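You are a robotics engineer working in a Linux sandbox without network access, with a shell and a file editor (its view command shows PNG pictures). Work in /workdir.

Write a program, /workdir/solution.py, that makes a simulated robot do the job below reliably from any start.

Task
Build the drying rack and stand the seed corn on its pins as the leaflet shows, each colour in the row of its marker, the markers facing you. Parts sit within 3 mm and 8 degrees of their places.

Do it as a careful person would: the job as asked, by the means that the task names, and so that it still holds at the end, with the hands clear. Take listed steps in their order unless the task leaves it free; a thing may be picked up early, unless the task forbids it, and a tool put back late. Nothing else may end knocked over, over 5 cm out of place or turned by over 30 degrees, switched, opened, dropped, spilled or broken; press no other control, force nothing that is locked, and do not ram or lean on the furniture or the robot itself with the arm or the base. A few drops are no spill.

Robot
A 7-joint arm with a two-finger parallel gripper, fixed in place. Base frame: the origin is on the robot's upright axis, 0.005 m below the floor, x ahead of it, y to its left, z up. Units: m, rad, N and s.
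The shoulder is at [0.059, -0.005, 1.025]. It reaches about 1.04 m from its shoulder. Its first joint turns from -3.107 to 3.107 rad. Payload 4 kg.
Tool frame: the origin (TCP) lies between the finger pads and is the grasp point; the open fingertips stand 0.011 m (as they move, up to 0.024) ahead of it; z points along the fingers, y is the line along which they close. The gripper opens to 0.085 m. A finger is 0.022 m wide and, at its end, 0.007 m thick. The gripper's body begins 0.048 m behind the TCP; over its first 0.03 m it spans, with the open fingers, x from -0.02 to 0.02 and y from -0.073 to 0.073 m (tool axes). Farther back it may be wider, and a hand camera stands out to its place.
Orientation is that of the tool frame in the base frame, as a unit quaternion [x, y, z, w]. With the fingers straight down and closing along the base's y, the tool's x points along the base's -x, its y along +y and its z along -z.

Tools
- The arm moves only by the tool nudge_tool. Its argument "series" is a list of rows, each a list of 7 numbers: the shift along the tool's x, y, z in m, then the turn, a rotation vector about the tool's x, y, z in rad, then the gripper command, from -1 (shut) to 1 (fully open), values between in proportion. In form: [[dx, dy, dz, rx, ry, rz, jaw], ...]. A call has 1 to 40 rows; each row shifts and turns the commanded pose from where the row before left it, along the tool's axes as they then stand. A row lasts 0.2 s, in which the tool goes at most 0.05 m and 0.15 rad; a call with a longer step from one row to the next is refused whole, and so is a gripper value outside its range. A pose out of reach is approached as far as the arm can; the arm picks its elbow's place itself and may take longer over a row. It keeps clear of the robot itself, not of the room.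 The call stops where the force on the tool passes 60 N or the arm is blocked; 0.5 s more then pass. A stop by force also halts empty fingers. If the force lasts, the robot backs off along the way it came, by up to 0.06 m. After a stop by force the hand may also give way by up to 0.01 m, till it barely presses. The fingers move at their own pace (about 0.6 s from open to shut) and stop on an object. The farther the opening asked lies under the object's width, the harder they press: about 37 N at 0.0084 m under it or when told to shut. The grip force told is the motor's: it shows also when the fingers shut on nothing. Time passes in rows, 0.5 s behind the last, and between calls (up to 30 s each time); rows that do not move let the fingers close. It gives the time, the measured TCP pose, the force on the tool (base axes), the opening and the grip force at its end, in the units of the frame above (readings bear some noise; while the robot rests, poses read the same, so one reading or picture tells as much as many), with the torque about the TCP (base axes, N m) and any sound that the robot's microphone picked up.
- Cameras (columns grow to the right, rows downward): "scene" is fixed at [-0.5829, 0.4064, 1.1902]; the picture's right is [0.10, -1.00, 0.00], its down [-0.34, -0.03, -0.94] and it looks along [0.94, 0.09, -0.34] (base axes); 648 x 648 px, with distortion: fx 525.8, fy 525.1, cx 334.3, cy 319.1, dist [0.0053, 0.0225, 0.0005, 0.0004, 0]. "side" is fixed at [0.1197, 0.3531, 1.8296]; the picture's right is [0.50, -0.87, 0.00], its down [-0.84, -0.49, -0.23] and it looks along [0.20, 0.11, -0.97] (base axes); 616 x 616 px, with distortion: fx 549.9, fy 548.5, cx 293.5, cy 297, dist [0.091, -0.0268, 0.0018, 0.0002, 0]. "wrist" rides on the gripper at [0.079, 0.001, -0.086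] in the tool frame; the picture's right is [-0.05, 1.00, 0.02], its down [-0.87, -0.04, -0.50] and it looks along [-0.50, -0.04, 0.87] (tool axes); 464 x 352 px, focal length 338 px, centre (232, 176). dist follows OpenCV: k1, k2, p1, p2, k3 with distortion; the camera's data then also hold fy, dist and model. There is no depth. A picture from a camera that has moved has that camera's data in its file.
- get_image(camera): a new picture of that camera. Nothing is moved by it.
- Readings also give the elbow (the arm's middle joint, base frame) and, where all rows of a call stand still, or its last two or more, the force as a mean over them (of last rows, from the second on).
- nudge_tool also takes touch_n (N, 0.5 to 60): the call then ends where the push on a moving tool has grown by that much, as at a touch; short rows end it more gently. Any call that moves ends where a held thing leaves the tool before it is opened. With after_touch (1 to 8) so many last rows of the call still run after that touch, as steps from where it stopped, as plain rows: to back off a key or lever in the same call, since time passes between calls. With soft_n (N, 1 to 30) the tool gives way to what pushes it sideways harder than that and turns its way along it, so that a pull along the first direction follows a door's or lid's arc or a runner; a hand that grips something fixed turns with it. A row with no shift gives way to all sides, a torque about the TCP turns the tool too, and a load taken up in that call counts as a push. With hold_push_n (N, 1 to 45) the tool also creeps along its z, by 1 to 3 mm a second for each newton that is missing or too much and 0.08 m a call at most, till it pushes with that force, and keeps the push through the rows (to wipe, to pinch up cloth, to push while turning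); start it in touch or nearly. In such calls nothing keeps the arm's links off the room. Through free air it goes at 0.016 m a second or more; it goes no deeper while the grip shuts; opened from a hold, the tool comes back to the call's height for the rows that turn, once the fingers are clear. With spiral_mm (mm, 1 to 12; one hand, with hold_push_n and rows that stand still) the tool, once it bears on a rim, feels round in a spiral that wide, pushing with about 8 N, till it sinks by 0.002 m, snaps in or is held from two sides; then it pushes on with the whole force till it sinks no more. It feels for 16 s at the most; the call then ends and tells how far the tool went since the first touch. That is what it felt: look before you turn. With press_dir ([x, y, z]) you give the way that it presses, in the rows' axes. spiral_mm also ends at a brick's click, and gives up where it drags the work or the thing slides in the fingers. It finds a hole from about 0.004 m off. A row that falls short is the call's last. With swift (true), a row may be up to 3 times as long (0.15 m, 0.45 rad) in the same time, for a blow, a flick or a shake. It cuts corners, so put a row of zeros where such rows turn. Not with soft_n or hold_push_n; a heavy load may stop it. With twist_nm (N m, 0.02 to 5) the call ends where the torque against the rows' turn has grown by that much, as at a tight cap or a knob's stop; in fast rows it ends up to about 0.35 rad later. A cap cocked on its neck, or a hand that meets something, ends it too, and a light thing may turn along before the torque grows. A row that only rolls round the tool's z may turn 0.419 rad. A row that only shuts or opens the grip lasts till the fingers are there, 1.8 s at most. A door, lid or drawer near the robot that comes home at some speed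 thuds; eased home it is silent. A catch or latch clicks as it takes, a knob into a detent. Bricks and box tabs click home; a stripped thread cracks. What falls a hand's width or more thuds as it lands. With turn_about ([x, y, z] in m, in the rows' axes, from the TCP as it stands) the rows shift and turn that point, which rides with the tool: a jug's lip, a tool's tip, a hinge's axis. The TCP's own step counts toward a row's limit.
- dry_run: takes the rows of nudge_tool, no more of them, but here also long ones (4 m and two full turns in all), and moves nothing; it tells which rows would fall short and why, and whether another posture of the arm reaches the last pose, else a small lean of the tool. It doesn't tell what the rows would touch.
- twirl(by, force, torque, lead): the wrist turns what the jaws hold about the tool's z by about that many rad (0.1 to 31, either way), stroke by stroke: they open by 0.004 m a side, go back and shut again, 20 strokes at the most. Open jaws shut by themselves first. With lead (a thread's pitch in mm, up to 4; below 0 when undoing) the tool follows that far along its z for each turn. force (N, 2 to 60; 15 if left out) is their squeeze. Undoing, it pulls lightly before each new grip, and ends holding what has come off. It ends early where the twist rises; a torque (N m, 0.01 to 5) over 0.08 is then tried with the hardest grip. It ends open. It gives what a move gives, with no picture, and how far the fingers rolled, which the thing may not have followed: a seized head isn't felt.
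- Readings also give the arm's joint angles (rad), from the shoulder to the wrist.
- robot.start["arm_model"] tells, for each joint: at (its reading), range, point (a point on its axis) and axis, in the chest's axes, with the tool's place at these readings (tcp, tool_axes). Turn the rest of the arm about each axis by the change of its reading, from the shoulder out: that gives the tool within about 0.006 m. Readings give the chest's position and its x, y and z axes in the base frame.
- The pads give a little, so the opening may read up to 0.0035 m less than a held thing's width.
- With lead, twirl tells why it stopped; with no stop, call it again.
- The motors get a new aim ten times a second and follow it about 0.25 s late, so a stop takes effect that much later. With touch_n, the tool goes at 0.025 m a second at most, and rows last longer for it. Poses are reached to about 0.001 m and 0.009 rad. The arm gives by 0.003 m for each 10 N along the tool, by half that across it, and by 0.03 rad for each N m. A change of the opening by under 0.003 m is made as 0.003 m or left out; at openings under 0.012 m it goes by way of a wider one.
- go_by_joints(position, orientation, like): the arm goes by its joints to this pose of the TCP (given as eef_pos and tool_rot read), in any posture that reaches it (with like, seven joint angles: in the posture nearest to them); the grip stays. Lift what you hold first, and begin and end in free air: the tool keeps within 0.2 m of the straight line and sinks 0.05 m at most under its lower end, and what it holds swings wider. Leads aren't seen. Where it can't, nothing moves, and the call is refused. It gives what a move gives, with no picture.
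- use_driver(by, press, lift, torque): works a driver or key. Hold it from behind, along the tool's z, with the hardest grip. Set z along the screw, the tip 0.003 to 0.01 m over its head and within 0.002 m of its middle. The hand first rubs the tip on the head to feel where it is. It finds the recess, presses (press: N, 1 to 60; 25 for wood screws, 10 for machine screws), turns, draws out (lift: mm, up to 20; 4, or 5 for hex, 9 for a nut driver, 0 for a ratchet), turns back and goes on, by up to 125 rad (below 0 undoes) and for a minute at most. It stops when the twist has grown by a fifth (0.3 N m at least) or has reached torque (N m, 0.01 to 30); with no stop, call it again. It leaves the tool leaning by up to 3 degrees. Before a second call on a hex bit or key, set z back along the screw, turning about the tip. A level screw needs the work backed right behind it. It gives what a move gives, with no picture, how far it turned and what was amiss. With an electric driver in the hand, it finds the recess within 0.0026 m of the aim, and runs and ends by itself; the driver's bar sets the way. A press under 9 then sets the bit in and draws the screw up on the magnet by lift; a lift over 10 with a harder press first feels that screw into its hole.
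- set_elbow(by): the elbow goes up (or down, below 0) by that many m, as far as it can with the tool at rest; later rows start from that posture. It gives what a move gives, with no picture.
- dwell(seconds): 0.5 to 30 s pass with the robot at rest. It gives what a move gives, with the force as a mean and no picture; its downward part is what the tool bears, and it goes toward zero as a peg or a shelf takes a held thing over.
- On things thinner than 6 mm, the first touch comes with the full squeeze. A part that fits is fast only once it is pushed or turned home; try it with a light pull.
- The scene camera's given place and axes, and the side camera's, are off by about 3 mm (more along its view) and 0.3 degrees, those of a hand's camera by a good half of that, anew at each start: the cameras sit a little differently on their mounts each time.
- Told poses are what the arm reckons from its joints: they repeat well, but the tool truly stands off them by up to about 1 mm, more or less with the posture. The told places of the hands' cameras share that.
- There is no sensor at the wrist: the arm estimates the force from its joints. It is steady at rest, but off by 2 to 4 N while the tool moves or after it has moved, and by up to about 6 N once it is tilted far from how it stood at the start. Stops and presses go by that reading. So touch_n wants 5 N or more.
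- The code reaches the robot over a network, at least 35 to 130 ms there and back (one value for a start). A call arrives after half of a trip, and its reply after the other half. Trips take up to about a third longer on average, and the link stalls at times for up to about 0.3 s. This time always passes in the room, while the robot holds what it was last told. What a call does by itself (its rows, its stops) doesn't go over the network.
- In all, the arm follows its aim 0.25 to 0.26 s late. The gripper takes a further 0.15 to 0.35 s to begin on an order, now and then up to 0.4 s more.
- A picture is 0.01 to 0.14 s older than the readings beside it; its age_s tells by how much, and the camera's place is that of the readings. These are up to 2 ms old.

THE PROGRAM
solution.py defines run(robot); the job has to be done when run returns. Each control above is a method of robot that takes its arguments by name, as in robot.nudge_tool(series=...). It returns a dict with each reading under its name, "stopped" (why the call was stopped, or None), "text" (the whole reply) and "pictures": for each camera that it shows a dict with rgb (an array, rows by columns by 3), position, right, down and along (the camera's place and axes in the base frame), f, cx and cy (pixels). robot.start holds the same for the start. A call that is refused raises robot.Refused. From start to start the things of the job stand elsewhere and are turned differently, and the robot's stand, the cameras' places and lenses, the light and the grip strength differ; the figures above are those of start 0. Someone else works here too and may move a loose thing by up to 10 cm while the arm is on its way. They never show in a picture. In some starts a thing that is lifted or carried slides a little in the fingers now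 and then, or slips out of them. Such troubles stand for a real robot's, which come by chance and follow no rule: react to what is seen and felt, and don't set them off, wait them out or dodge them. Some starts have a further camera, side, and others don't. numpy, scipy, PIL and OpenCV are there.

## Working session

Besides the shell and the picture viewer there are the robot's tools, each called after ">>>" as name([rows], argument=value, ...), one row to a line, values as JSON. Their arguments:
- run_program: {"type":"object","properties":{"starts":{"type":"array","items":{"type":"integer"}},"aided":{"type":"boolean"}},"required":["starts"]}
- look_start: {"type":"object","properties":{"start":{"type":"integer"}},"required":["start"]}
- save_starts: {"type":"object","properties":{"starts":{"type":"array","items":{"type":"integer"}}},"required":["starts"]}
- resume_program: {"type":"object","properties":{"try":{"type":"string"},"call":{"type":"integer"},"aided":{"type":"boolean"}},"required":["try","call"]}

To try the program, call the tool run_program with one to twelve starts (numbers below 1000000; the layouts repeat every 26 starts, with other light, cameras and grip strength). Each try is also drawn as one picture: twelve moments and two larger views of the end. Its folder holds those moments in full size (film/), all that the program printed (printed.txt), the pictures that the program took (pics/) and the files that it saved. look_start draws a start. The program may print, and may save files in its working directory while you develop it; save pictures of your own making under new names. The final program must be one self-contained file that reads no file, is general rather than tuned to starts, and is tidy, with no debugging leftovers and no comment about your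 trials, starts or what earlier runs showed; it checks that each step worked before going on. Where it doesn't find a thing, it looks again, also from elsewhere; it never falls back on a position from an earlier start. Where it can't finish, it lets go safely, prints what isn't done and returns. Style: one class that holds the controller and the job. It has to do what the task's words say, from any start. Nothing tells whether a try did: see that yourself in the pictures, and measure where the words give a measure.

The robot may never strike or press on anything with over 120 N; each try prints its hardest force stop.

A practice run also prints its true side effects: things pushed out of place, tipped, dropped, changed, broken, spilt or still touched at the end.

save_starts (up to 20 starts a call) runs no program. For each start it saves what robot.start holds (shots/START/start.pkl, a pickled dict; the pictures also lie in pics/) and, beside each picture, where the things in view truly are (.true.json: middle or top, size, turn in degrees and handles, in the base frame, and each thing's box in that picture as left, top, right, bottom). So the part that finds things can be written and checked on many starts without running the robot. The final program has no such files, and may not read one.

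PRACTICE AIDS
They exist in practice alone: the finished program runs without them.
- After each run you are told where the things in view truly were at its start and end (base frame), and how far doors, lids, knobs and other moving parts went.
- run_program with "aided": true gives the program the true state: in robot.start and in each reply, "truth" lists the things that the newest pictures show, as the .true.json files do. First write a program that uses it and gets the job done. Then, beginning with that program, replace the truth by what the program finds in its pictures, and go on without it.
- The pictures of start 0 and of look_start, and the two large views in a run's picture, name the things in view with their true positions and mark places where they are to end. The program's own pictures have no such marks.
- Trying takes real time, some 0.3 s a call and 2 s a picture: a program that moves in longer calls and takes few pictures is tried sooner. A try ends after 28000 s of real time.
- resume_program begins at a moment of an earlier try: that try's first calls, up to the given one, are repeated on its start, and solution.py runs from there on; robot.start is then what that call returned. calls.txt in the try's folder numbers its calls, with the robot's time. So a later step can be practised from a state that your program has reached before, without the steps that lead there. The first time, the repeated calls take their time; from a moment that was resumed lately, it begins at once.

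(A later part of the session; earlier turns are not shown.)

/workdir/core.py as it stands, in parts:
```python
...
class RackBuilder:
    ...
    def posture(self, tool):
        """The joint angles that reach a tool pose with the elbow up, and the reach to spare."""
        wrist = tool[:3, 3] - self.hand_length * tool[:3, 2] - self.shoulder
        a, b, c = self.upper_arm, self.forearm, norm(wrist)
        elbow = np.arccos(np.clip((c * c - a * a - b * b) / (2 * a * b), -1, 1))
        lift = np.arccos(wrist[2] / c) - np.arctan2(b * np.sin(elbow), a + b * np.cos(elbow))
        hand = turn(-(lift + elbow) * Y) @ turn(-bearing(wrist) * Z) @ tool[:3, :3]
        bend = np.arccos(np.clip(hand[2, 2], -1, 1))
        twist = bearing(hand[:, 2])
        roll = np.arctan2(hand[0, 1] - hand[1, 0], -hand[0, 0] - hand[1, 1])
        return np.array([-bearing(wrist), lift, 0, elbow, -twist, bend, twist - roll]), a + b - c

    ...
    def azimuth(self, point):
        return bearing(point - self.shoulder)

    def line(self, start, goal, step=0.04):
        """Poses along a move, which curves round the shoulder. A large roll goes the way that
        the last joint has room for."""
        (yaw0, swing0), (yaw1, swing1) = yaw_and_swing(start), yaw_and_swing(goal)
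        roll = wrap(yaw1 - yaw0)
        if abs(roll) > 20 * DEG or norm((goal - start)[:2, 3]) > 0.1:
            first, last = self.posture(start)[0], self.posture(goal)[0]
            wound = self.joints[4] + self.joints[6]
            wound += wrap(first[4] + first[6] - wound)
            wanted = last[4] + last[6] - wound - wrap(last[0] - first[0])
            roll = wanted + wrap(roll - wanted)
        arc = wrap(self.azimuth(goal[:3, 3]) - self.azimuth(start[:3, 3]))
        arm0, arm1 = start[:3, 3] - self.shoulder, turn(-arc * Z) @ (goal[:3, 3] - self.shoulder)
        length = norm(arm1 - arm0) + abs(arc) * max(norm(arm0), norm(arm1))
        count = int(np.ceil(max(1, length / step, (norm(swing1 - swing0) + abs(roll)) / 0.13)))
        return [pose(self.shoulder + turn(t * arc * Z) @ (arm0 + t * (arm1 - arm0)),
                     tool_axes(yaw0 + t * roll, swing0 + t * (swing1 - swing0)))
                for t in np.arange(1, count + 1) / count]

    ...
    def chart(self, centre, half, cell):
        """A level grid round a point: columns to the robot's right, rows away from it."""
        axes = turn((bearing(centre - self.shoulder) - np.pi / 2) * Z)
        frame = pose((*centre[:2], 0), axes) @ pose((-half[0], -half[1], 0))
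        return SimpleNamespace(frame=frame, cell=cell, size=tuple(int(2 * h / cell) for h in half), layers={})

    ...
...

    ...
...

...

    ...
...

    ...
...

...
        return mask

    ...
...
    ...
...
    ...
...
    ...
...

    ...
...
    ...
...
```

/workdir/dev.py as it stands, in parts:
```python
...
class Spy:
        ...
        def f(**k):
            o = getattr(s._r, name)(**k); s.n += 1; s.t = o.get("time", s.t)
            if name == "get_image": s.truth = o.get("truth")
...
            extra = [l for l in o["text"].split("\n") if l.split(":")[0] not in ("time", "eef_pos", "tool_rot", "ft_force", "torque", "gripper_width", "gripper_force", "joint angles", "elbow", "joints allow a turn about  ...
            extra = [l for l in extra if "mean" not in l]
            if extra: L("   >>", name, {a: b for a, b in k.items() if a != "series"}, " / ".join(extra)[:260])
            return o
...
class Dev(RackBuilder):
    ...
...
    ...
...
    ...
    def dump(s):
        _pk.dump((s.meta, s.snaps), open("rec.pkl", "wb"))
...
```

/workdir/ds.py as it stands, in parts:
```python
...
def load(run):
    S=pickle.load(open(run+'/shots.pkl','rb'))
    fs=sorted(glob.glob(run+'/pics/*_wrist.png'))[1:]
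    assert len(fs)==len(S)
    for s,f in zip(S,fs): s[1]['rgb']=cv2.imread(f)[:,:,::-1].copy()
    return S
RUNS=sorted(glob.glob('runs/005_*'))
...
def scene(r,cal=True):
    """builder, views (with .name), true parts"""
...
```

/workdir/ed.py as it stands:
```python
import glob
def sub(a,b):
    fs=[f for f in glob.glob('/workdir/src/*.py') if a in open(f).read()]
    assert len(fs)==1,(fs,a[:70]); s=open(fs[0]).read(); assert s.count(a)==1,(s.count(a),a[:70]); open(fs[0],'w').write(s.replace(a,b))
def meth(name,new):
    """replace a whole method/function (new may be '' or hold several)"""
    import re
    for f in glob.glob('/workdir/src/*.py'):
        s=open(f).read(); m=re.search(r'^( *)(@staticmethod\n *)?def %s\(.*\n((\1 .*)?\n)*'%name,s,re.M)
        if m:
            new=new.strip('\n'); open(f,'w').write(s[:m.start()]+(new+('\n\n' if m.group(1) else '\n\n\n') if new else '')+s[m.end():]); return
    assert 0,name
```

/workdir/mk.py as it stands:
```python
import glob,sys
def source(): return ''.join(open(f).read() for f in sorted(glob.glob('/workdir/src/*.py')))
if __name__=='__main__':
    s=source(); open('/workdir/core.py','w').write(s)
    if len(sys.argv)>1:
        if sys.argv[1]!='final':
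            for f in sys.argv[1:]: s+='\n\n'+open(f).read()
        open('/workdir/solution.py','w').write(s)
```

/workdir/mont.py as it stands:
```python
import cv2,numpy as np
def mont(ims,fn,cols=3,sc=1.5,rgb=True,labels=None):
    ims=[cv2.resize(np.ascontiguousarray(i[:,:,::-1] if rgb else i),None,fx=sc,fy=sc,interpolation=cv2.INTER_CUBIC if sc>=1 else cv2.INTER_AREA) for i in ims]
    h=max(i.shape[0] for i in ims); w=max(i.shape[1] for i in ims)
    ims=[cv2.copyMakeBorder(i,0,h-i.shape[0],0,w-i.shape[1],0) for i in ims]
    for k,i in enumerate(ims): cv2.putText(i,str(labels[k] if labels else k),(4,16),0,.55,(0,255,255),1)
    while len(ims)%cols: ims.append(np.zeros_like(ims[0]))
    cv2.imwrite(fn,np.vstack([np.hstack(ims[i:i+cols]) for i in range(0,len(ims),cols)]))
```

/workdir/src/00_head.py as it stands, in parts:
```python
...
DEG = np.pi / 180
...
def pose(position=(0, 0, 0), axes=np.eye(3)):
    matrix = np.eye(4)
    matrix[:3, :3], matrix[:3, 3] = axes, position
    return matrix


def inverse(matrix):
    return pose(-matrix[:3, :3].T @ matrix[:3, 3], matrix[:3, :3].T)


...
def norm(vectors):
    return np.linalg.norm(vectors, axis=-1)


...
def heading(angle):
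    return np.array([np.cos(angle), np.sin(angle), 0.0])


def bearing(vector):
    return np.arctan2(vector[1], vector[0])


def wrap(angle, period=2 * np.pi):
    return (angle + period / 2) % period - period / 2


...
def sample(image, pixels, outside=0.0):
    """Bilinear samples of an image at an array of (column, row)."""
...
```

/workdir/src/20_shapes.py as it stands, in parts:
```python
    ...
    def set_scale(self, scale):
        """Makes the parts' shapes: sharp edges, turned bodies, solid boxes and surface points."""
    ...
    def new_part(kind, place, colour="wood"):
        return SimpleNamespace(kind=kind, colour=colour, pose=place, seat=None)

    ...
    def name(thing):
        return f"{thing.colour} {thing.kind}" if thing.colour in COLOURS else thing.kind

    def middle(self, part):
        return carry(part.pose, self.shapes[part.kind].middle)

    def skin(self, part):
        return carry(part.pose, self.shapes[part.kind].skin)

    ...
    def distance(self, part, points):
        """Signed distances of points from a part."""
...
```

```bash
sub("self.fit(part, views, slack, tilt, part.pose[:3, :3])","self.fit([part], views, slack, tilt, part.pose[:3, :3])")
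meth('hunt','''
    def hunt(self, kind, colour, count, views, chart, grounds=(0, MAT_HEIGHT), least=SURE):
        """Searches views for so many more parts of a kind and colour, and adds those that it is sure of."""
        guesses = []
        for rest, ground in product(RESTS[kind], grounds):
            model = self.new_part(kind, shifted(self.resting(kind, rest), (self.table + ground) * Z), colour)
            places = (self.new_part(kind, place, colour) for _, place in self.sweep(model, views, chart, 40))
            guesses += [part for part in places if not self.overlaps(part, 12 * MM)][:3 + 3 * count]
        scores = [self.refit(part, views) * min(1, 0.5 + 0.25 * sum(self.sight(part, view) for view in views))
                  for part in guesses]
        found = []
        for index in np.argsort(scores)[::-1]:
            if len(found) < count and scores[index] > least and not self.overlaps(guesses[index]):
                guesses[index].score = scores[index]
                found.append(guesses[index])
                self.parts.append(guesses[index])
        return found
''')
sub("MAT_HEIGHT = 8 * MM\n",'''MAT_HEIGHT = 8 * MM
KIT = ([("ear", colour, 3) for colour in COLOURS] + [("side", "wood", 2), ("rail", "wood", 3)]
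       + [("marker", colour, 1) for colour in COLOURS])
''')
E
cat > src/50_scene.py <<'E'
    # ------------------------------------------------------------------ what is where

    def find_base(self):
        """Looks along an arc, first where the room's camera points, till it finds the base.
        The base then gives the table's height, the kit's size and the camera's seat."""
        scene = self.robot.start["pictures"]["scene"]
        eye, along = np.array(scene["position"]), np.array(scene["along"])
        middle = self.azimuth(eye + along * (TABLE_HEIGHTS.mean() - eye[2]) / along[2])
        for azimuth in middle + np.array([0, 0.9, -0.9, 1.8, -1.8]):
            spots = [np.append((self.shoulder + 0.55 * heading(azimuth + a))[:2], TABLE_HEIGHTS.mean())
                     for a in (-0.45, 0, 0.45)]
            views = [self.look_at(spot, 0.5) for spot in spots]
            self.balance_white(views)
            chart, guesses = self.chart(spots[1], (0.4, 0.3), 4 * MM), []
            for height in TABLE_HEIGHTS:
                guesses += self.sweep(self.new_part("base", pose(height * Z)), views, chart, 1)
            if guesses and self.measure_base(max(guesses, key=lambda guess: guess[0])[1], views):
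                return
        raise RuntimeError("the rack's base was not found")

    def balance_white(self, views):
        """Takes the brightest things in the views, the mats and the leaflet, for white."""
        pixels = np.vstack([view.rgb[view.free > 0][::17] for view in views])
        low, high = np.percentile(pixels.min(1), (85, 97))
        self.white = np.median(pixels[(pixels.min(1) >= low) & (pixels.min(1) <= high)], axis=0)

    def measure_base(self, place, views):
        base, scale = self.new_part("base", place), self.scale
        if self.calibrate(base, views) > 0.7:
            self.table, middle = base.pose[2, 3], self.middle(base)
            views = views + [self.look_at(middle, 0.4)]
            for height, roll in ((0.22, -2.2), (0.16, -0.8), (0.22, 0.8), (0.16, 2.2)):
                self.travel(pose(middle + height * Z, tool_axes(self.azimuth(middle) + roll)))
                views.append(self.look())
            self.fit([base], views[-5:], (8, 8, 1), (0.01, 0.01, 2))
            if self.calibrate(base, views[-5:]) > 0.7:
                self.base, self.table, self.parts = base, base.pose[2, 3], [base]
                return True
        self.camera_fix = np.eye(4)
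        self.set_scale(scale)
        return False

    def scan(self, offset=0.0):
        """Views of the whole work area, from two arcs."""
        middle = self.azimuth(self.middle(self.base)) + offset
        angles = np.linspace(-0.9, 0.9, 7)
        places = [(0.56, a) for a in angles] + [(0.76, a) for a in angles[::-1]]
        return [self.look_at(np.append((self.shoulder + reach * heading(middle + a))[:2], self.table), 0.45)
                for reach, a in places]

    def survey(self):
        """Finds the leaflet, the loose parts and the mats."""
        middle = self.middle(self.base)
        away = heading(self.azimuth(middle))
        views = self.scan()
        self.balance_white(views)
        behind = middle + 0.32 * away + 0.1 * Z
        for asides in ((0.08, -0.08), (-0.3, 0.3)):
            slanted = [self.look_at(behind, 0.45, 0.75, aside) for aside in asides]
            found = self.hunt("leaflet", "white", 1, views + slanted, self.chart(behind, (0.7, 0.35), 5 * MM), [0], 0.7)
            if found:
                self.leaflet = found[0]
                break
        else:
            raise RuntimeError("the leaflet was not found")
        self.complete(views, middle, WORK_AREA, 0.65)
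        if self.missing():
            self.complete(views + self.scan(0.15), middle, WORK_AREA)
        self.map_floor(views)

    def missing(self):
        counts = [(kind, colour, count - sum((p.kind, p.colour) == (kind, colour) for p in self.parts))
                  for kind, colour, count in KIT]
        return [entry for entry in counts if entry[2]]

    def complete(self, views, centre, half, least=SURE):
        """Searches views for the parts that are missing, on the table, the mats and the base."""
        chart = self.chart(centre, half, 2 * MM)
        grounds = (0, MAT_HEIGHT) + (BASE_TOP * self.mm,) * bool(self.seats)
        for kind, colour, count in self.missing():
            self.hunt(kind, colour, count, views, chart, grounds, least)

    def inspect(self, target):
        """Looks at a place from two sides and brings the loose parts there up to date.
        What is no longer where it was is searched for, in ever wider circles."""
        views = [self.look_at(target, 0.3, aside=aside) for aside in (0.06, -0.06)]
        before, gone = self.missing(), []
        for part in self.loose():
            if sum(self.sight(part, view) for view in views) > 0.9 or norm(self.middle(part) - target) < 0.03:
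                if self.refit(part, views) < SURE:
                    gone.append(part)
        if not gone:
            return views
        self.parts = [part for part in self.parts if not any(part is other for other in gone)]
        centre = np.append(self.middle(gone[0])[:2], self.table)
        away = heading(self.azimuth(centre))
        wider = views + [self.look_at(centre + out * away, 0.42, aside=aside)
                         for out, aside in ((-0.04, -0.1), (0.08, 0), (-0.04, 0.1))]
        self.complete(wider, centre, (0.32, 0.32), 0.62)
        if any(entry not in before for entry in self.missing()):
            self.complete(wider + self.scan(), self.middle(self.base), WORK_AREA)
        return views

    def loose(self):
        return [part for part in self.parts if part.kind not in ("base", "leaflet") and not part.seat]

    def rack(self):
        return [self.base] + [part for part in self.parts if part.seat]

    def track_rack(self, views, slack=2.0):
        """Follows the rack, which stands loose on the table, in new views. False if it isn't there."""
        before = [part.pose for part in self.rack()]
        if self.fit(self.rack(), views, (slack, slack, 0.3), (0.01, 0.01, slack / 3)) > SURE:
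            return True
        for part, place in zip(self.rack(), before):
            part.pose = place
        return False

    def find_rack(self):
        """Looks at the rack from above, and searches for it if it has been moved."""
        middle = self.middle(self.base)
        views = [self.look_at(middle, 0.42, aside=aside) for aside in (-0.07, 0.07)]
        if self.track_rack(views, 4):
            return views
        views += [self.look_at(middle + out * heading(self.azimuth(middle)), 0.5) for out in (-0.06, 0.08)]
        model = self.new_part("base", pose(self.table * Z))
        for _, place in self.sweep(model, views, self.chart(middle, (0.35, 0.35), 3 * MM), 4):
            if place[:3, 0] @ self.base.pose[:3, 0] < 0:
                place = place @ HALF_TURN
            move = place @ inverse(self.base.pose)
            for part in self.rack():
                part.pose = move @ part.pose
            if self.track_rack(views, 4):
                return views
            for part in self.rack():
                part.pose = inverse(move) @ part.pose
        raise RuntimeError("the rack was not found again")

    def cells(self, points):
        """The places of points on the floor's chart, as (column, row)."""
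        return carry(inverse(self.floor.frame), points)[..., :2] / self.floor.cell

    def footprint(self, clouds):
        """The cells of the floor's chart that lie under some clouds of points."""
        mask = np.zeros(self.floor.size[::-1], np.uint8)
        for points in clouds:
            cv2.fillConvexPoly(mask, cv2.convexHull(self.cells(points).round().astype(np.int32)), 1)
        return mask

    def gaps(self, mask):
        """Each cell's signed distance from the marked cells."""
        return ((ndimage.distance_transform_edt(mask == 0) - ndimage.distance_transform_edt(mask))
                * self.floor.cell).astype(np.float32)

    def map_floor(self, views):
        """Charts the mats, and the part of the table that is known to be there: that between the things."""
        floor = self.floor = self.chart(self.middle(self.base), WORK_AREA, 2 * MM)
        things = [self.skin(part) for part in self.parts]
        floor.table = self.footprint([np.vstack(things)])
        white = self.layer("white", views, floor, self.table + MAT_HEIGHT) > 0.45
        white &= (self.gaps(floor.table) < 0.06) & (self.gaps(self.footprint(things[:2])) > 5 * MM)
        labels, count = ndimage.label(ndimage.binary_opening(white, iterations=2))
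        floor.mats = np.zeros_like(floor.table)
        for label in range(1, count + 1):
            cells = np.argwhere(labels == label)[:, ::-1]
            if len(cells) > 300:
                cv2.fillConvexPoly(floor.mats, cv2.convexHull(cells.astype(np.int32)), 1)
        floor.heights = (MAT_HEIGHT * (self.gaps(floor.mats) < 3 * MM)).astype(np.float32)
        floor.bare = np.zeros(floor.size[::-1], bool)
        for view in views:
            self.note_bare_ground(view)

    def note_bare_ground(self, view):
        """Marks the cells in which a view shows no sharp edge: no peg, holder, cable or rim."""
        smooth = cv2.erode(self.maps(view)["smooth"] * view.free, np.ones((7, 7)))
        self.floor.bare |= self.flatten(view, smooth, self.floor, self.table + MAT_HEIGHT) > 0.99

    def read_leaflet(self):
        """The colours of the rows from front to back, and the order in which their ears go on."""
        def reading(strokes, views):
            tints = []
            for start, end in strokes:
                points = carry(self.leaflet.pose, self.on_sheet(np.linspace(start, end, 20)) * MM)
                points = points[:, None] + np.linspace(-4, 4, 9)[:, None] * MM * self.leaflet.pose[:3, 0]
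                tints.append({colour: np.mean([sample(self.maps(view)[colour] * view.free, self.project(view, points))
                                               for view in views]) for colour in COLOURS})
            scores = {order: sum(tint[c] for tint, c in zip(tints, order)) for order in permutations(COLOURS)}
            best, second = sorted(scores, key=scores.get, reverse=True)[:2]
            return best, scores[best] - scores[second]

        centre = carry(self.leaflet.pose, self.on_sheet([(SHEET[0] * 0.6, SHEET[1] * 0.35)])[0] * MM)
        views = []
        for aside in (0, -0.06, 0.06):
            views.append(self.look_at(centre, 0.38, 0.75, aside))
            self.fit([self.leaflet], views, 3, 0.5)
            (rows, rows_lead), (steps, steps_lead) = reading(PICTURED_ROWS, views), reading(STEP_ICONS, views)
            if min(rows_lead, steps_lead) > 0.15 or (rows == steps and len(views) > 1):
                return rows, steps
        raise RuntimeError("the leaflet's colours could not be read")

E
cat > src/60_plan.py <<'E'
    # ------------------------------------------------------------------ planning

    def headroom(self, points):
        """How high the lowest of some points is over the table and the mats."""
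        mats = sample(self.floor.heights, self.cells(points)) if self.floor else 0
        return (points[:, 2] - self.table - mats).min()

    def clearance(self, tool, opening, own=None, hold=None):
        """The gap between the hand and everything but its own part, up to 0.04 m. With a hold,
        that part counts with the hand. Little room over the ground is enough."""
        boxes, into = self.hand_boxes(opening), inverse(tool)
        points = carry(tool, corners(boxes))
        if hold is not None:
            points = np.vstack([points, carry(tool @ inverse(hold), self.shapes[own.kind].skin)])
        gap = min(0.04, 4 * (self.headroom(points) - 0.5 * MM))
        low, high = points.min(0) - 0.04, points.max(0) + 0.04
        for part in self.parts:
            skin = self.skin(part)
            if part is not own and (skin.max(0) > low).all() and (skin.min(0) < high).all():
                near = skin[((skin > low) & (skin < high)).all(1)]
                gap = min(self.distance(part, points).min(), box_distance(carry(into, near), boxes).min(initial=gap))
        return gap

    def grasps(self, part):
        """Ways to hold a part as it rests, each with the tool's pose in the part's frame and a cost."""
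        shape, grasps = self.shapes[part.kind], []
        up = part.pose[2, :3]
        for x, z, width, across, cost in GRIP_PLACES[part.kind]:
            rolls = np.array([0, 180]) * DEG + (across == "x") * np.pi / 2
            if part.kind == "ear":
                rolls = np.arange(0, 360, 15) * DEG if up[2] > 0.98 else rolls + bearing(up)
            width *= self.mm
            for roll, pitch in product(rolls, PITCHES):
                axes = turn(roll * Z) @ turn(pitch * Y) @ FINGERS_DOWN
                lean = np.arccos(np.clip(-up @ axes[:, 2], -1, 1))
                if lean > MOST_LEAN or abs(up @ axes[:, 1]) > 0.35:
                    continue
                tips = np.array([x, 0, z]) * self.mm + GRIP_DEPTH * axes[:, 2]
                ends = tips + np.array(list(product((-0.011, 0.011), (-width / 2 - 0.011, 0, width / 2 + 0.011), [0]))) @ axes.T
                lack = max(0, 2.5 * MM - self.headroom(carry(part.pose, ends)))
                hold = pose(tips + lack * up - finger_tip(width) * axes[:, 2], axes)
                if lack < 14 * MM and box_distance(carry(inverse(hold), shape.skin), self.hand_boxes(width + 0.01)).min() > 2 * MM:
                    grasps.append(SimpleNamespace(hold=hold, width=width, cost=cost + 40 * lack))
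        return grasps

    def effort(self, tool):
        """The cost of working at a tool pose, for the arm's reach and the hand's lean."""
        lean = np.arccos(np.clip(-tool[2, 2], -1, 1))
        if lean > MOST_LEAN:
            return np.inf
        strain = max(self.strain(tool), self.strain(shifted(tool, 0.07 * Z)))
        return strain ** 2 + lean ** 2 + 0.3 * lean if strain < 1 else np.inf

    def plan(self, part, goals, least=0.5 * MM):
        """The cheapest way to take a part and set it down at one of some poses, or None."""
        known = {}

        def measure(what, tool, *more):
            key = (what.__name__, (tool.round(3) + 0.0).tobytes())
            if key not in known:
                known[key] = what(tool, *more)
            return known[key]

        def tightness(gap):
            return 3 * max(0, 1 - gap / (9 * MM)) ** 2 if gap > least else np.inf

        pairs = []
        for grasp in self.grasps(part):
            failures = sum(np.allclose(part.pose @ grasp.hold, tool, atol=0.015) for tool in self.failed_grasps)
            cost = grasp.cost + failures + measure(self.effort, part.pose @ grasp.hold)
            if cost < np.inf:
                pairs += [(cost + measure(self.effort, goal @ grasp.hold), grasp, goal) for goal in goals]
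        best, lowest = None, np.inf
        for cost, grasp, goal in sorted(pairs, key=lambda pair: pair[0]):
            if cost >= lowest:
                break
            gap = measure(self.clearance, part.pose @ grasp.hold, grasp.width + FINGER_PLAY, part)
            cost += tightness(gap)
            if cost < lowest:
                cost += tightness(measure(self.clearance, goal @ grasp.hold, grasp.width + FINGER_PLAY, part))
            if cost < lowest:
                best, lowest = SimpleNamespace(part=part, grasp=grasp, goal=goal, gap=gap, cost=cost), cost
        return best

    def free_spots(self, part, radius, keep_off=()):
        """A few places on bare, level ground within easy reach, with much room round them."""
        floor = self.floor
        level = self.gaps(~floor.bare | (floor.table == 0) | (abs(self.gaps(floor.mats)) < 3 * MM))
        room = self.gaps(self.footprint([self.skin(other) for other in self.parts if other is not part] + list(keep_off)))
        rows, columns = np.indices(room.shape) * floor.cell
        places = carry(floor.frame, np.stack([columns, rows, self.table + floor.heights], -1))
        score = (np.minimum(room, 0.1) + np.minimum(level - radius, 0.02) - 0.08 * norm(places - self.middle(part))
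                 - 0.7 * np.maximum(abs(norm((places - self.shoulder)[..., :2]) - 0.56) - 0.05, 0))
        score[(level < radius) | (room < radius + 0.012)] = -np.inf
        spots = []
        while len(spots) < 4 and score.max() > -np.inf:
            spots.append(places[np.unravel_index(score.argmax(), score.shape)])
            score[norm(places - spots[-1]) < 0.08] = -np.inf
        return spots

    def plan_aside(self, part, keep_off=()):
        """A way to set a part down in the open: upright, or else lying so that it can be stood up next."""
        shape = self.shapes[part.kind]
        foot = norm(shape.skin[shape.skin[:, 2] < 5 * MM]).max()
        for spot in self.free_spots(part, foot + 4 * MM, keep_off):
            plan = self.plan(part, [pose(spot, turn(yaw * Z)) for yaw in np.arange(0, 360, 30) * DEG])
            if plan:
                return plan
        low = np.append(self.middle(part)[:2], self.skin(part)[:, 2].min())
        for spot in self.free_spots(part, shape.radius + 3 * MM, keep_off):
            to_robot = self.azimuth(spot) + np.pi - bearing(part.pose[:3, 2])
            plan = self.plan(part, [pose(spot, turn((to_robot + yaw) * Z)) @ shifted(part.pose, -low)
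                                    for yaw in (-1.2, -0.8, 0.8, 1.2)])
            if plan:
                return plan
        return None

    def plan_base_path(self, angle):
        """Poses that turn the base by about an angle, sliding it clear of what stands round it,
        and their cost. Ears and markers in the way cost less, as they can be set aside."""
        small = [part for part in self.loose() if part.colour in COLOURS]
        large = [part for part in self.loose() if part.colour not in COLOURS] + [self.leaflet]
        fixed = np.minimum(self.gaps(self.floor.mats) + 3 * MM, self.gaps(self.footprint(map(self.skin, large))))
        movable = self.gaps(self.footprint(map(self.skin, small)))
        centre = self.base.pose[:3, 3]
        rim = self.skin(self.base)[self.shapes["base"].skin[:, 2] < MM] - centre
        steps = np.arange(-20, 21) * 4 * MM
        shifts = np.stack(np.meshgrid(steps, steps, [0], indexing="ij"), -1)[:, :, 0]
        yaws = np.concatenate([np.zeros(4), np.sign(angle) * np.arange(0, abs(angle) + FACING / 2, 5 * DEG)])
        stride = -0.05 * np.hypot(*np.mgrid[-3:4, -3:4]) ** 1.5
        costs = [np.where(norm(shifts) < MM, 0.0, 1e6)]
        for yaw in yaws[1:]:
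            cells = self.cells(centre + shifts[:, :, None] + rim @ turn(yaw * Z).T)
            cost = (np.maximum(0, 1 - sample(fixed, cells).min(-1) / 0.016) ** 2 * 8
                    + np.clip(1 - sample(movable, cells).min(-1) / 0.02, 0, 0.8) ** 2 * 4)
            costs.append(ndimage.grey_erosion(costs[-1], structure=stride) + cost)
        totals = [cost + 40 * norm(shifts) + 12 * ((yaw - angle) / FACING) ** 2 + 1e6 * (abs(yaw - angle) > 0.8 * FACING)
                  for yaw, cost in zip(yaws, costs)]
        last, i, j = np.unravel_index(np.argmin(totals), np.shape(totals))
        path = []
        for k in range(last, 0, -1):
            path.append(pose(centre + shifts[i, j], turn(yaws[k] * Z) @ self.base.pose[:3, :3]))
            before = np.pad(costs[k - 1], 3, constant_values=np.inf)[i:i + 7, j:j + 7] - stride
            i, j = np.add((i - 3, j - 3), np.unravel_index(before.argmin(), before.shape))
        return np.min(totals), path[::-1]

E
cat > src/70_job.py <<'E'
    # ------------------------------------------------------------------ handling

    def pick(self, plan):
        """Takes a part and lifts it, after a last look from right above it."""
        part, grasp = plan.part, plan.grasp
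        tips = carry(part.pose @ grasp.hold, finger_tip(grasp.width) * Z)
        skin = self.skin(part)
        depth = skin[norm((skin - tips)[:, :2]) < 0.05, 2].max() - tips[2] + 0.012
        self.travel(shifted(part.pose @ grasp.hold, max(depth, 0.04) * Z), grasp.width + FINGER_PLAY + np.clip(plan.gap - 2 * MM, 0, 0.01))
        if self.refit(part, [self.look()], 1.5, level=True) < 0.8 * SURE:
            self.rise(0.05)
            raise RuntimeError(f"the {self.name(part)} is no longer where it was")
        tool = part.pose @ grasp.hold
        self.move(shifted(tool, (depth - 6 * MM) * Z), 0.01)
        self.move(tool, 4 * MM, touch_n=9)
        if self.tool[2, 3] - tool[2, 3] < 5 * MM:
            opening = self.opening
            self.grip(0)
            if abs(self.opening - grasp.width) < 0.2 * grasp.width + 2 * MM:
                self.held, self.hold = part, inverse(part.pose) @ self.tool
                self.hold = self.centred(self.hold, grasp.hold)
                part.width, part.origin = self.opening, part.pose
                self.rise(0.025, 5 * MM)
                self.rise(0.045)
                self.check_hold()
                return
            self.grip(opening)
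        self.failed_grasps.append(tool)
        self.rise(depth + 0.02)
        raise RuntimeError(f"the fingers did not get hold of the {self.name(part)}")

    @staticmethod
    def centred(hold, planned):
        """A hold after the fingers have drawn the part to their middle and squared it."""
        off = inverse(planned) @ hold
        return planned @ pose(off[:3, 3] * (1, 0, 1), turn(turn_of(off) * Y))

    def see_hold(self, view):
        """Measures how the part sits between the fingers now."""
        contact = carry(self.tool, (finger_tip(self.opening) - GRIP_DEPTH) * Z)
        for slack in (1, 3):
            if self.fit([self.held], [view], (2 * slack, 0.4, 2 * slack), (1, 3 * slack, 0.3), self.tool[:3, :3], contact) > SURE:
                self.hold = inverse(self.held.pose) @ self.tool
                return
            self.held.pose = self.tool @ inverse(self.hold)

    def lower(self, goal, depth):
        """Lowers the held part to a pose, feeling its way over the last stretch. Gives how far above it stopped."""
        tool = goal @ self.hold
        for height in (0.012, 0.004):
            self.move(shifted(tool, (depth + height) * Z), 0.01)
        self.move(shifted(tool, -5 * MM * Z), 2 * MM, touch_n=8)
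        self.check_hold()
        return self.tool[2, 3] - tool[2, 3]

    def release(self):
        part, self.held, self.hold = self.held, None, None
        gap = self.clearance(self.tool, self.opening + FINGER_PLAY, part)
        self.grip(self.opening + FINGER_PLAY + np.clip(gap, 2 * MM, 0.01))
        self.rise(0.02, 5 * MM)
        self.rise(max(0.02, self.skin(part)[:, 2].max() + 0.045 - self.tool[2, 3]))

    def set_down(self, goal):
        self.travel(shifted(goal @ self.hold, 0.04 * Z))
        self.see_hold(self.look())
        self.lower(goal, 0.012)
        self.release()

    def let_go(self):
        """Puts a part that is still in the hand back where it came from."""
        try:
            if self.held:
                self.set_down(self.held.origin)
        except RuntimeError as trouble:
            print(f"While putting a part back: {trouble}.")

    def seat_pose(self, seat):
        """Where a seat is: on the base, or on the rail that bears its pin."""
        place = self.base.pose @ seat.pose
        if seat.colour in COLOURS and seat.needs[0].part:
            rail = seat.needs[0].part.pose
            pins = carry(rail, np.array([(x, 0, RAIL_TOP) for x in PIN_X]) * self.mm)
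            place[:2, 3] = pins[norm(pins - place[:3, 3]).argmin(), :2]
        return place

    def insert(self, seat, turned):
        """Brings the held part to its seat and lets go once it is home. False if it won't go in."""
        depth = ENTRY_DEPTH[seat.kind] * self.mm
        self.travel(shifted(self.seat_pose(seat) @ turned @ self.hold, (depth + HOVER[seat.kind]) * Z))
        for aside in SEARCH_STEPS:
            view = self.look()
            self.see_hold(view)
            if not self.track_rack([view], 1.5):
                raise RuntimeError("the rack is no longer where it was")
            if seat.colour in COLOURS:
                self.fit([seat.needs[0].part], [view], (0.7, 0.5, 0.1), 0.05, self.base.pose[:3, :3])
            goal = shifted(self.seat_pose(seat) @ turned, turn(bearing(self.tool[:3, 0]) * Z) @ (*aside, 0) * MM)
            if self.lower(goal, depth) < 2.5 * MM:
                self.release()
                return True
            self.move(shifted(goal @ self.hold, (depth + HOVER[seat.kind]) * Z), 0.01)
        return False

    def check_seat(self, seat, part, views):
        """Notes whether a part sits in a seat, as the views show it."""
        place, seen = self.seat_pose(seat), self.refit(part, views, 2)
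        off = inverse(place) @ part.pose
        tilt, yaw = np.arccos(min(1, off[2, 2])), wrap(bearing(off[:3, 0]), SYMMETRY[part.kind] * DEG)
        most = (2 if part.colour == "wood" else 7) * DEG
        sits = seen > 0.8 * SURE and norm(off[:2, 3]) < 3 * MM and abs(off[2, 3]) < 4 * MM and tilt < most
        sits = sits and (part.kind == "ear" or abs(yaw) < most)
        seat.part, part.seat = (part, seat) if sits else (None, None)
        return sits

    # ------------------------------------------------------------------ the job

    def facing_error(self):
        """The turn that would make the base's long side face the robot."""
        return wrap(self.azimuth(self.middle(self.base)) - bearing(self.base.pose[:3, 1]), np.pi)

    def face_base(self):
        """Turns the base to face the robot, if it doesn't; what is in its way is set aside first."""
        for _ in range(10):
            try:
                self.find_rack()
                angle = self.facing_error()
                if abs(angle) < FACING:
                    break
                ways = [angle] + [angle - np.sign(angle) * np.pi] * int(abs(angle) > 50 * DEG)
                _, path = min(map(self.plan_base_path, ways), key=lambda way: way[0])
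                swept = [self.new_part("base", place) for place in path]
                in_way = [part for part in self.loose() if part.colour in COLOURS
                          and min(self.distance(base, self.skin(part)).min() for base in swept[4:]) < 8 * MM]
                if in_way:
                    self.set_aside(in_way[0], [self.skin(base) for base in swept])
                else:
                    self.drag_base(path)
            except RuntimeError as trouble:
                print(f"While turning the base: {trouble}.")
                self.let_go()
        if self.base.pose[:3, 1] @ (self.middle(self.base) - self.shoulder) < 0:
            self.base.pose = self.base.pose @ HALF_TURN

    def set_aside(self, part, keep_off=()):
        self.inspect(self.middle(part))
        if any(part is other for other in self.parts):
            plan = self.plan_aside(part, keep_off)
            if not plan:
                raise RuntimeError(f"there is no way to set the {self.name(part)} aside")
            self.pick(plan)
            self.set_down(plan.goal)

    def drag_base(self, path):
        """Slides the base through poses by its rim, one finger in a slot, watching how it follows."""
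        opening = (BASE_HALF[0] - SLOT_X + SLOT_HALF[0]) * self.mm - 7.2 * MM
        grip_at = (SLOT_X * self.mm + 3.6 * MM + opening / 2, 0, BASE_TOP * self.mm - 6 * MM + finger_tip(opening))
        holds = [end @ pose(grip_at, tool_axes(yaw)) @ pose(0.035 * X)
                 for end in (np.eye(4), HALF_TURN) for yaw in (np.pi / 2, -np.pi / 2)]

        def cost(hold):
            tools = [place @ hold for place in path]
            return sum(min(self.effort(tool), 5) + 5 * (self.clearance(tool, opening, self.base) < 4 * MM) for tool in tools)

        hold = min(holds, key=cost)
        self.travel(shifted(self.base.pose @ hold, 0.04 * Z), opening)
        if not self.track_rack([self.look()], 1.5):
            raise RuntimeError("the base is no longer where it was")
        for height in (0.02, 0.01):
            self.move(shifted(self.base.pose @ hold, height * Z), 0.01)
        self.move(self.base.pose @ hold, 2 * MM, touch_n=10)
        if self.tool[2, 3] - (self.base.pose @ hold)[2, 3] < 3 * MM:
            self.grip(0)
            self.rise(3 * MM)
            for place in path + path[-1:]:
                goal = place @ inverse(self.base.pose) @ self.tool
                goal[2, 3] = self.tool[2, 3]
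                if np.allclose(goal, self.tool, atol=2 * MM):
                    continue
                if self.clearance(goal, opening, self.base) < 2 * MM or not self.move(goal, 5 * MM, touch_n=20):
                    break
                self.base.pose = place
                if self.fit([self.base], [self.look()], (2, 2, 0.5), (0.01, 0.01, 3), pivot=self.tool[:3, 3]) < SURE:
                    break
            self.rise(-3 * MM)
            self.grip(opening)
            self.move(pose(self.tool[:3, 3], (self.base.pose @ hold)[:3, :3]))
        self.rise(0.02, 5 * MM)
        self.rise(0.05)

    def lay_out_seats(self, rows, steps):
        """Lists the places of all parts on the base, in the leaflet's order."""
        def seat(kind, colour, position, needs, yaw=0.0):
            self.seats.append(SimpleNamespace(kind=kind, colour=colour, needs=needs, part=None, tries=0,
                                              pose=pose(np.array(position) * self.mm, turn(yaw * Z))))
            return self.seats[-1]

        sides = [seat("side", "wood", (x, 0, SLOT_FLOOR), [], np.pi / 2) for x in (SLOT_X, -SLOT_X)]
        levels = SLOT_FLOOR + np.array(STEP_TOPS) - NOTCH_DEPTH - LAP_DEPTH
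        rails = [seat("rail", "wood", (0, y, z), sides) for y, z in zip(NOTCH_X, levels)]
        for kind, pins in (("marker", PIN_X[:1]), ("ear", PIN_X[1:])):
            for colour, x in product(steps, pins):
                row = rows.index(colour)
                seat(kind, colour, (x, NOTCH_X[row], levels[row] + RAIL_TOP), [rails[row]])

    def plan_for(self, seat):
        """The best next move toward filling a seat: straight there, or to a place for a better grip."""
        parts = [part for part in self.loose() if (part.kind, part.colour) == (seat.kind, seat.colour)]
        place = self.seat_pose(seat)
        parts = [part for part in parts if norm((part.pose - place)[:2, 3]) < 0.03] or parts
        goals = [place @ pose(axes=turn(yaw * DEG * Z)) for yaw in range(0, 360, SYMMETRY[seat.kind])]
        stages = (lambda part: self.plan(part, goals),
                  lambda part: self.plan(part, [place @ HALF_TURN]) if part.kind == "side" else self.plan_aside(part),
                  lambda part: self.plan(part, goals, -4 * MM))
        for stage in stages:
            plans = [plan for plan in map(stage, parts) if plan]
            if plans:
                return min(plans, key=lambda plan: plan.cost)
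        raise RuntimeError(f"no {self.name(seat)} is within reach")

    def fill(self, seat):
        """Makes one move toward filling a seat, and checks how it came out."""
        if not any((part.kind, part.colour) == (seat.kind, seat.colour) for part in self.loose()):
            seat.tries += 2
            self.complete(self.scan(0.04 * seat.tries), self.middle(self.base), WORK_AREA)
        self.inspect(self.middle(self.plan_for(seat).part))
        plan = self.plan_for(seat)
        turned = inverse(self.seat_pose(seat)) @ plan.goal
        self.pick(plan)
        if norm(turned[:3, 3]) > MM:
            self.set_down(plan.goal)
        elif self.insert(seat, turned):
            self.check_seat(seat, plan.part, self.find_rack())
        else:
            raise RuntimeError(f"the {self.name(seat)} did not go home")

    def next_seat(self):
        return next((seat for seat in self.seats if not seat.part and seat.tries < MOST_TRIES
                     and all(other.part for other in seat.needs)), None)

    def build(self):
        """Fills the seats in their order. When none is left, it checks the whole rack once more."""
        while seat := self.next_seat():
            seat.tries += 1
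            try:
                self.fill(seat)
            except RuntimeError as trouble:
                print(f"Trying again: {trouble}.")
                self.let_go()
                self.find_rack()
            if not self.next_seat():
                views = self.find_rack()
                for seat in self.seats:
                    if seat.part:
                        self.check_seat(seat, seat.part, views)

    def run(self):
        try:
            self.find_base()
            self.survey()
            self.lay_out_seats(*self.read_leaflet())
            self.face_base()
            self.build()
        except (RuntimeError, self.robot.Refused) as trouble:
            print(f"Giving up: {trouble}.")
            self.let_go()
        undone = [self.name(seat) for seat in self.seats if not seat.part]
        if not self.seats:
            print("Not done: the rack is not built.")
        elif undone:
            print("Not in place:", ", ".join(undone))
        elif abs(self.facing_error()) > 1.5 * FACING:
            print("Not done: the rack is built, but does not face the robot.")
        else:
            print("The rack is built and filled.")


def run(robot):
    RackBuilder(robot).run()
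E
python3 - <<'E'
from ed import *
sub("SURE = 0.5\n",'''SURE = 0.5
TABLE_HEIGHTS = np.arange(0.66, 0.83, 0.008)
WORK_AREA = (0.7, 0.4)
FACING = 20 * DEG

# Where the pads take a part: x, z and the part's width there in mm, the axis they close along, and a cost.
GRIP_PLACES = {"side": ((5, 40, 10, "y", 0), (42, 58, 10, "y", 0.25), (60, 58, 10, "y", 0.5)),
               "rail": ((0, 12, 18, "y", 0), (-62, 12, 18, "y", 0.8), (62, 12, 18, "y", 0.8)),
               "marker": ((0, 39, 7, "y", 0), (0, 43, 7, "y", 0.2), (0, 37, 42, "x", 0.8)),
               "ear": ((0, 44, 31, "y", 0), (0, 55, 30, "y", 0.3), (0, 66, 29, "y", 0.8))}
GRIP_DEPTH = 9 * MM
PITCHES = np.array([0, *(s * a for a in (10, 20, 30, 40, 50, 60, 75, 90, 105) for s in (1, -1))]) * DEG
MOST_LEAN = 56 * DEG
FINGER_PLAY = 6 * MM
ENTRY_DEPTH = {"side": 10, "rail": 13, "marker": 24, "ear": 24}
HOVER = {"side": 0.04, "rail": 0.07, "marker": 0.02, "ear": 0.02}
SEARCH_STEPS = ((0, 0), (0, 0), (2, 0), (-2, 0), (0, 2), (0, -2))
MOST_TRIES = 7
''')
sub("FINGERS_DOWN = np.diag([1.0, -1.0, -1.0])\n","FINGERS_DOWN = np.diag([1.0, -1.0, -1.0])\nHALF_TURN = np.diag([-1.0, -1.0, 1.0, 1.0])\n")
sub("self.parts, self.seats = [], []","self.parts, self.seats, self.failed_grasps = [], [], []")
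sub('''"white": white, "wood": 1 - white}''','''"white": white, "wood": 1 - white,
                         "smooth": (power < 0.55 ** 2).astype(np.float32)}''')
sub("def refit(self, part, views, slack=3.0):","def refit(self, part, views, slack=3.0, level=False):")
sub('''        return self.fit([part], views, slack, tilt, part.pose[:3, :3]) * np.sqrt(self.filled(part, views))''',
'''        if level:
            spin = 1e-3 if part.kind == "ear" and part.pose[2, 2] > 0.98 else slack * MM / shape.radius / DEG
            support = self.fit([part], views, (slack, slack, 0.3), (0.1, 0.1, spin))
        else:
            support = self.fit([part], views, slack, tilt, part.pose[:3, :3])
        return support * np.sqrt(self.filled(part, views))''')
meth('route','''
    def route(self, goal):
        """Poses up and across, at the lowest height that is clear of everything, to above a goal."""
        for level in max(self.tool[2, 3], goal[2, 3]) + np.arange(0, 0.3, 0.03):
            up, over = (self.eased(shifted(end, (level - end[2, 3]) * Z)) for end in (self.tool, goal))
            across = self.line(up, over)
            if all(self.clearance(tool, self.opening, self.held, self.hold) > 0.02 for tool in across):
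                break
        return self.line(self.tool, up) + [up] + across
''')
meth('travel','''
    def travel(self, goal, opening=None):
        """Goes to a goal from above. The fingers take the opening before the way down."""
        for _ in range(2):
            if self.follow(self.route(goal)):
                if opening:
                    self.grip(opening)
                if np.allclose(goal[:3, 3], self.tool[:3, 3], atol=3 * MM) or self.move(goal, 0.03):
                    self.check_hold()
                    return
            self.check_hold()
            self.unwind()
        raise RuntimeError("the arm did not get to its goal")
''')
sub('''        self.travel(choices[change])
        self.grip(0.085)
''','''        self.travel(choices[change], 0.085)
''')
s=open('dev.py').read()
i=s.index('    def fit(s, part'); j=s.index('    def dump')
s=s[:i]+'''    def state(s):
        d = {k: v for k, v in s.__dict__.items() if k not in ("robot", "meta", "snaps", "floor", "states")}
        return _pk.dumps(d)
    def fit(s, group, views, *a, **k):
        who = [_sys._getframe(i).f_code.co_name for i in (1, 2)]
        if "hunt" in who: return super().fit(group, views, *a, **k)
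        part = group[0]; st = s.state(); before = part.pose.copy(); m0 = s.middle(part); r = super().fit(group, views, *a, **k)
        s.snaps.append(dict(n=SPY.n, group=[i for g in group for i, p in enumerate(s.parts) if p is g], state=st, after=[p.pose for p in group], views=[v.id for v in views], a=a, k=k, fix=s.camera_fix, scale=s.scale, who=who, r=r))
        if "inspect" not in who or r < .65 or norm(s.middle(part) - m0) > .003:
            L("  f#%d" % (len(s.snaps) - 1), who[who[0] == "refit"], s.name(part), "v%d" % views[-1].id, "%.2f" % r, "d", ((s.middle(part) - m0) * 1e3).round(1), (turn_of(part.pose @ inverse(before)) / DEG).round(1), s.true_of(part))
        return r
    def mark(s, name):
        s.states.append((SPY.n, name, s.state())); return "s#%d" % (len(s.states) - 1)
    def hunt(s, kind, colour, count, views, *a, **k):
        m = s.mark("hunt"); F = super().hunt(kind, colour, count, views, *a, **k)
        L("hunt", m, kind, colour, count, "v%d-%d" % (views[0].id, views[-1].id), ["%.2f%s" % (p.score, "" if p.pose[2, 2] > .9 else "L") for p in F], "MISSING" * (len(F) < count)); return F
    def calibrate(s, base, views):
        r = super().calibrate(base, views); L("cal %.2f %.3f" % (r, s.scale), P(base.pose), s.true_of(base)); return r
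    def read_leaflet(s):
        r = super().read_leaflet(); L("leaflet", r, "v%d" % (len(s.meta) - 1)); return r
    def unwind(s):
        L("UNWIND", s.joints, _sys._getframe(1).f_code.co_name); super().unwind()
    def fill(s, seat):
        L("=== FILL", [q is seat for q in s.seats].index(True), s.name(seat), "try", seat.tries, s.mark("fill")); s.dump(); super().fill(seat)
    def pick(s, plan):
        t = plan.part.pose @ plan.grasp.hold; g = plan.goal @ plan.grasp.hold
        L("pick", s.mark("pick"), s.name(plan.part), P(plan.part.pose), "cost %.1f gap %.0f/%.0f lean %.0f/%.0f strain %.1f/%.1f" % (plan.cost, plan.gap * 1e3, 1e3 * s.clearance(g, plan.grasp.width + FINGER_PLAY, plan.part), np.arccos(-t[2, 2] * .999999) / DEG, np.arccos(-g[2, 2] * .999999) / DEG, s.strain(t), s.strain(g)), (plan.grasp.hold[:3, 3] * 1e3).round())
        super().pick(plan); L("  held w %.1f" % (s.opening * 1e3), SPY.last["gripper_force"])
    def lower(s, goal, *a, **k):
        r = super().lower(goal, *a, **k); L("  lower short %.1f" % (r * 1e3), "xy", ((s.held.pose - goal)[:2, 3] * 1e3).round(1), "F", SPY.last["ft_force"], "JAM" * int(r > .0025)); return r
    def check_seat(s, seat, part, views):
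        r = super().check_seat(seat, part, views); L("  seat", s.name(part), "ok" if r else "NOT SEATED", P(inverse(s.base.pose @ seat.pose) @ part.pose)); return r
    def drag_base(s, path):
        L("drag", s.mark("drag"), len(path), P(s.base.pose), P(path[-1])); super().drag_base(path)
'''+s[j:]
s=s.replace("s.meta = []; s.snaps = []","s.meta = []; s.snaps = []; s.states = []")
s=s.replace('_pk.dump((s.meta, s.snaps), open("rec.pkl", "wb"))','_pk.dump((s.meta, s.snaps), open("rec.pkl", "wb"))\n        if s.floor: s.floor.layers = {}\n        _pk.dump((s.states, s.floor), open("states.pkl", "wb"))')
s=s.replace('''            if name == "get_image": s.truth = o.get("truth")
''','''            if name == "get_image": s.truth = o.get("truth")
            if "eef_pos" in o: s.last = o
''')
s=s.replace('''return "TRUE d%s yaw %s tilt %s" % (d.round(1), t["yaw"], t["tilt"])''','''return "TRUE%s t%s" % ((d @ np.column_stack([heading(bearing(s.tool[:3, 0])), heading(bearing(s.tool[:3, 0]) + np.pi / 2), Z])).round(1), t["tilt"])''')
s=s.replace('def L(*a): print(','_print = print\ndef print(*a): L("PRINT", *a); _print(*a)\ndef L(*a): _print(')
open('dev.py','w').write(s)
E
python3 mk.py dev.py; sed -n 1,6p runs/007_start4/log.txt
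```

```text
3 8s [1.51 0.05 0.71 1.95 0.   0.67 0.01] (array([ 0.85,  0.06,  0.  ,  1.93,  0.08,  0.68, -0.07]), np.float64(0.30865417640621867))
5 14s [ 1.48  0.66  1.12  1.51 -0.6   1.35 -1.67] (array([ 0.84,  0.47,  0.  ,  1.49, -0.  ,  1.18, -2.2 ]), np.float64(0.18960718933641207))
7 17s [ 1.28  0.62  0.72  1.62 -0.45  1.08 -0.4 ] (array([ 0.84,  0.55,  0.  ,  1.6 , -0.  ,  1.  , -0.8 ]), np.float64(0.2168893630406291))
9 21s [ 1.04  0.48  0.33  1.49 -0.16  1.2   0.94] (array([ 0.84,  0.47,  0.  ,  1.48, -0.  ,  1.19,  0.8 ]), np.float64(0.18820819872222794))
11 24s [ 0.84  0.55 -0.    1.6   0.01  0.99  2.19] (array([0.84, 0.55, 0.  , 1.6 , 0.  , 1.  , 2.19]), np.float64(0.21673988682371603))
13 28s [ 0.27  0.64 -0.05  1.39 -0.6   1.42  2.19] (array([ 0.3 ,  0.64,  0.  ,  1.39, -0.63,  1.44,  2.21]), np.float64(0.16680404652584413))
```

```bash
cd /workdir; export OMP_NUM_THREADS=1; python3 - <<'E'
from ed import *
sub("np.array([-bearing(wrist), lift","np.array([bearing(wrist), lift")
sub("wound - wrap(last[0] - first[0])","wound + wrap(last[0] - first[0])")
E
python3 mk.py dev.py
cat > t_off.py <<'E'
from ds import *
import time,sys
for r in RUNS[int(sys.argv[1])::2]:
    b,V,P=scene(r); S=V[:13]; b.balance_white(S); t0=time.time()
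    b.base=P[0]; b.table=P[0].pose[2,3]; b.parts=[P[0]]; m=b.middle(b.base); away=heading(b.azimuth(m))
    b.leaflet=b.hunt('leaflet','white',1,V[:15],b.chart(m+.32*away,(.7,.35),.005),[0],.7)[0]
    b.complete(S,m,WORK_AREA); b.map_floor(S)
    b.look_at=lambda *a:V[13]
    rows,steps=b.read_leaflet(); del b.look_at
    print(r[-2:],[c[0] for c in rows+steps],b.missing(),' '.join('%d%s'%(p.score*100,'' if p.pose[2,2]>.9 else 'L') for p in b.parts[1:]),'%.0fs'%(time.time()-t0),flush=True)
    b.floor.layers={}; b.robot=None; pickle.dump((b,rows,steps),open('v/b%s.pkl'%r[-2:],'wb'))
E
python3 t_off.py 0 > o0 & python3 t_off.py 1 > o1; wait; cat o0 o1
cat > t_plan.py <<'E'
from ds import *
import time
ims=[]
for r in RUNS:
    b,rows,steps=pickle.load(open('v/b%s.pkl'%r[-2:],'rb')); b.set_scale(b.scale); f=b.floor; t0=time.time()
    im=np.dstack([f.mats*120,f.table*70+f.bare*70,b.footprint(map(b.skin,b.parts))*255]).astype('u1'); out=r[-2:]
    a=b.facing_error()
    if abs(a)>FACING:
        ways=[a]+[a-np.sign(a)*np.pi]*int(abs(a)>50*DEG); c,path=min(map(b.plan_base_path,ways),key=lambda w:w[0])
        sw=[b.new_part('base',p) for p in path]
        for q in sw: cv2.polylines(im,[cv2.convexHull(b.cells(b.skin(q)).astype('i4'))],True,(255,255,0) if q is sw[-1] else (160,160,160))
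        gaps=[min(b.distance(q,b.skin(p)).min() for q in sw[4:]) for p in b.loose()]
        out+=' turn %d cost %d mat %.0f'%(a/DEG,c,1e3*min(sample(b.gaps(f.mats),b.cells(b.skin(q))).min() for q in sw))
        for p,g in zip(b.loose(),gaps):
            if g<.008:
                pl=b.plan_aside(p,[b.skin(q) for q in sw]); out+=' [%s %.0f %s]'%(b.name(p),g*1e3,pl and '%.1f'%pl.goal[2,2])
                if pl: p.pose=pl.goal; cv2.circle(im,b.cells(pl.goal[:3,3]).astype(int).tolist(),8,(255,255,255),2)
        b.base.pose=path[-1]
    if b.base.pose[:3,1]@(b.middle(b.base)-b.shoulder)<0: b.base.pose=b.base.pose@HALF_TURN
    b.lay_out_seats(rows,steps); out+='\n   '
    for s in b.seats:
        for k in range(4):
            try: pl=b.plan_for(s)
            except RuntimeError as e: out+=' FAIL'; break
            out+=' %s%.1f'%(s.kind[0],pl.cost); pl.part.pose=pl.goal; off=inverse(b.seat_pose(s))@pl.goal
            if norm(off[:3,3])<.001 and (s.kind!='side' or off[0,0]>0): s.part=pl.part; pl.part.seat=s; break
            out+='>' if pl.goal[2,2]>.9 else 'L>'; cv2.circle(im,b.cells(pl.goal[:3,3]).astype(int).tolist(),8,(255,0,0),2)
    print(out,'%.0fs'%(time.time()-t0),flush=True); ims.append(im[::-1][:330,50:650])
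mont(ims,'v/a.png',3,1,labels=[r[-2:] for r in RUNS])
E
python3 t_plan.py
```

```text
26 ['b', 'y', 'r', 'r', 'y', 'b'] [] 93 89 87 84 91 86L 81L 85 78 77 84 82 87 86 86 88 84 84 45s
28 ['r', 'y', 'b', 'b', 'y', 'r'] [] 94 91 88 86 91 90 89 88L 83 79 85 83 87 87 87 90 88 86 43s
30 ['r', 'y', 'b', 'b', 'y', 'r'] [] 89 83 79 79 92 89 88 83 82 81 82 79 87 86 86 86 86 86 44s
32 ['r', 'y', 'b', 'b', 'y', 'r'] [] 92 88 87 80 91 90 88 84 81 79 74 73 83 82 80 78 78 76 40s
34 ['r', 'y', 'b', 'b', 'y', 'r'] [] 94 88 86 86L 90 86L 84 83 82 81 79 78 85 85 85 88 83 81 45s
26 turn -76 cost 5 mat 11
    s2.8 s1.3 r0.2 r0.7 r0.2 m0.1 m0.4 m0.0 e0.0 e0.0 e0.0 e0.0 e1.9 e0.0L> e0.0L> e0.0L> e0.0L> e0.0 e0.2 e0.2 17sTraceback (most recent call last):
  File "/workdir/t_off.py", line 9, in <module>
    rows,steps=b.read_leaflet(); del b.look_at
               ~~~~~~~~~~~~~~^^
  File "/workdir/core.py", line 1033, in read_leaflet
    raise RuntimeError("the leaflet's colours could not be read")
RuntimeError: the leaflet's colours could not be read
Traceback (most recent call last):
  File "/workdir/t_off.py", line 9, in <module>
    rows,steps=b.read_leaflet(); del b.look_at
               ~~~~~~~~~~~~~~^^
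  File "/workdir/core.py", line 1033, in read_leaflet
    raise RuntimeError("the leaflet's colours could not be read")
RuntimeError: the leaflet's colours could not be read
Traceback (most recent call last):
  File "/workdir/t_plan.py", line 5, in <module>
    b,rows,steps=pickle.load(open('v/b%s.pkl'%r[-2:],'rb')); b.set_scale(b.scale); f=b.floor; t0=time.time()
                             ~~~~^^^^^^^^^^^^^^^^^^^^^^^^^
FileNotFoundError: [Errno 2] No such file or directory: 'v/b27.pkl'
```

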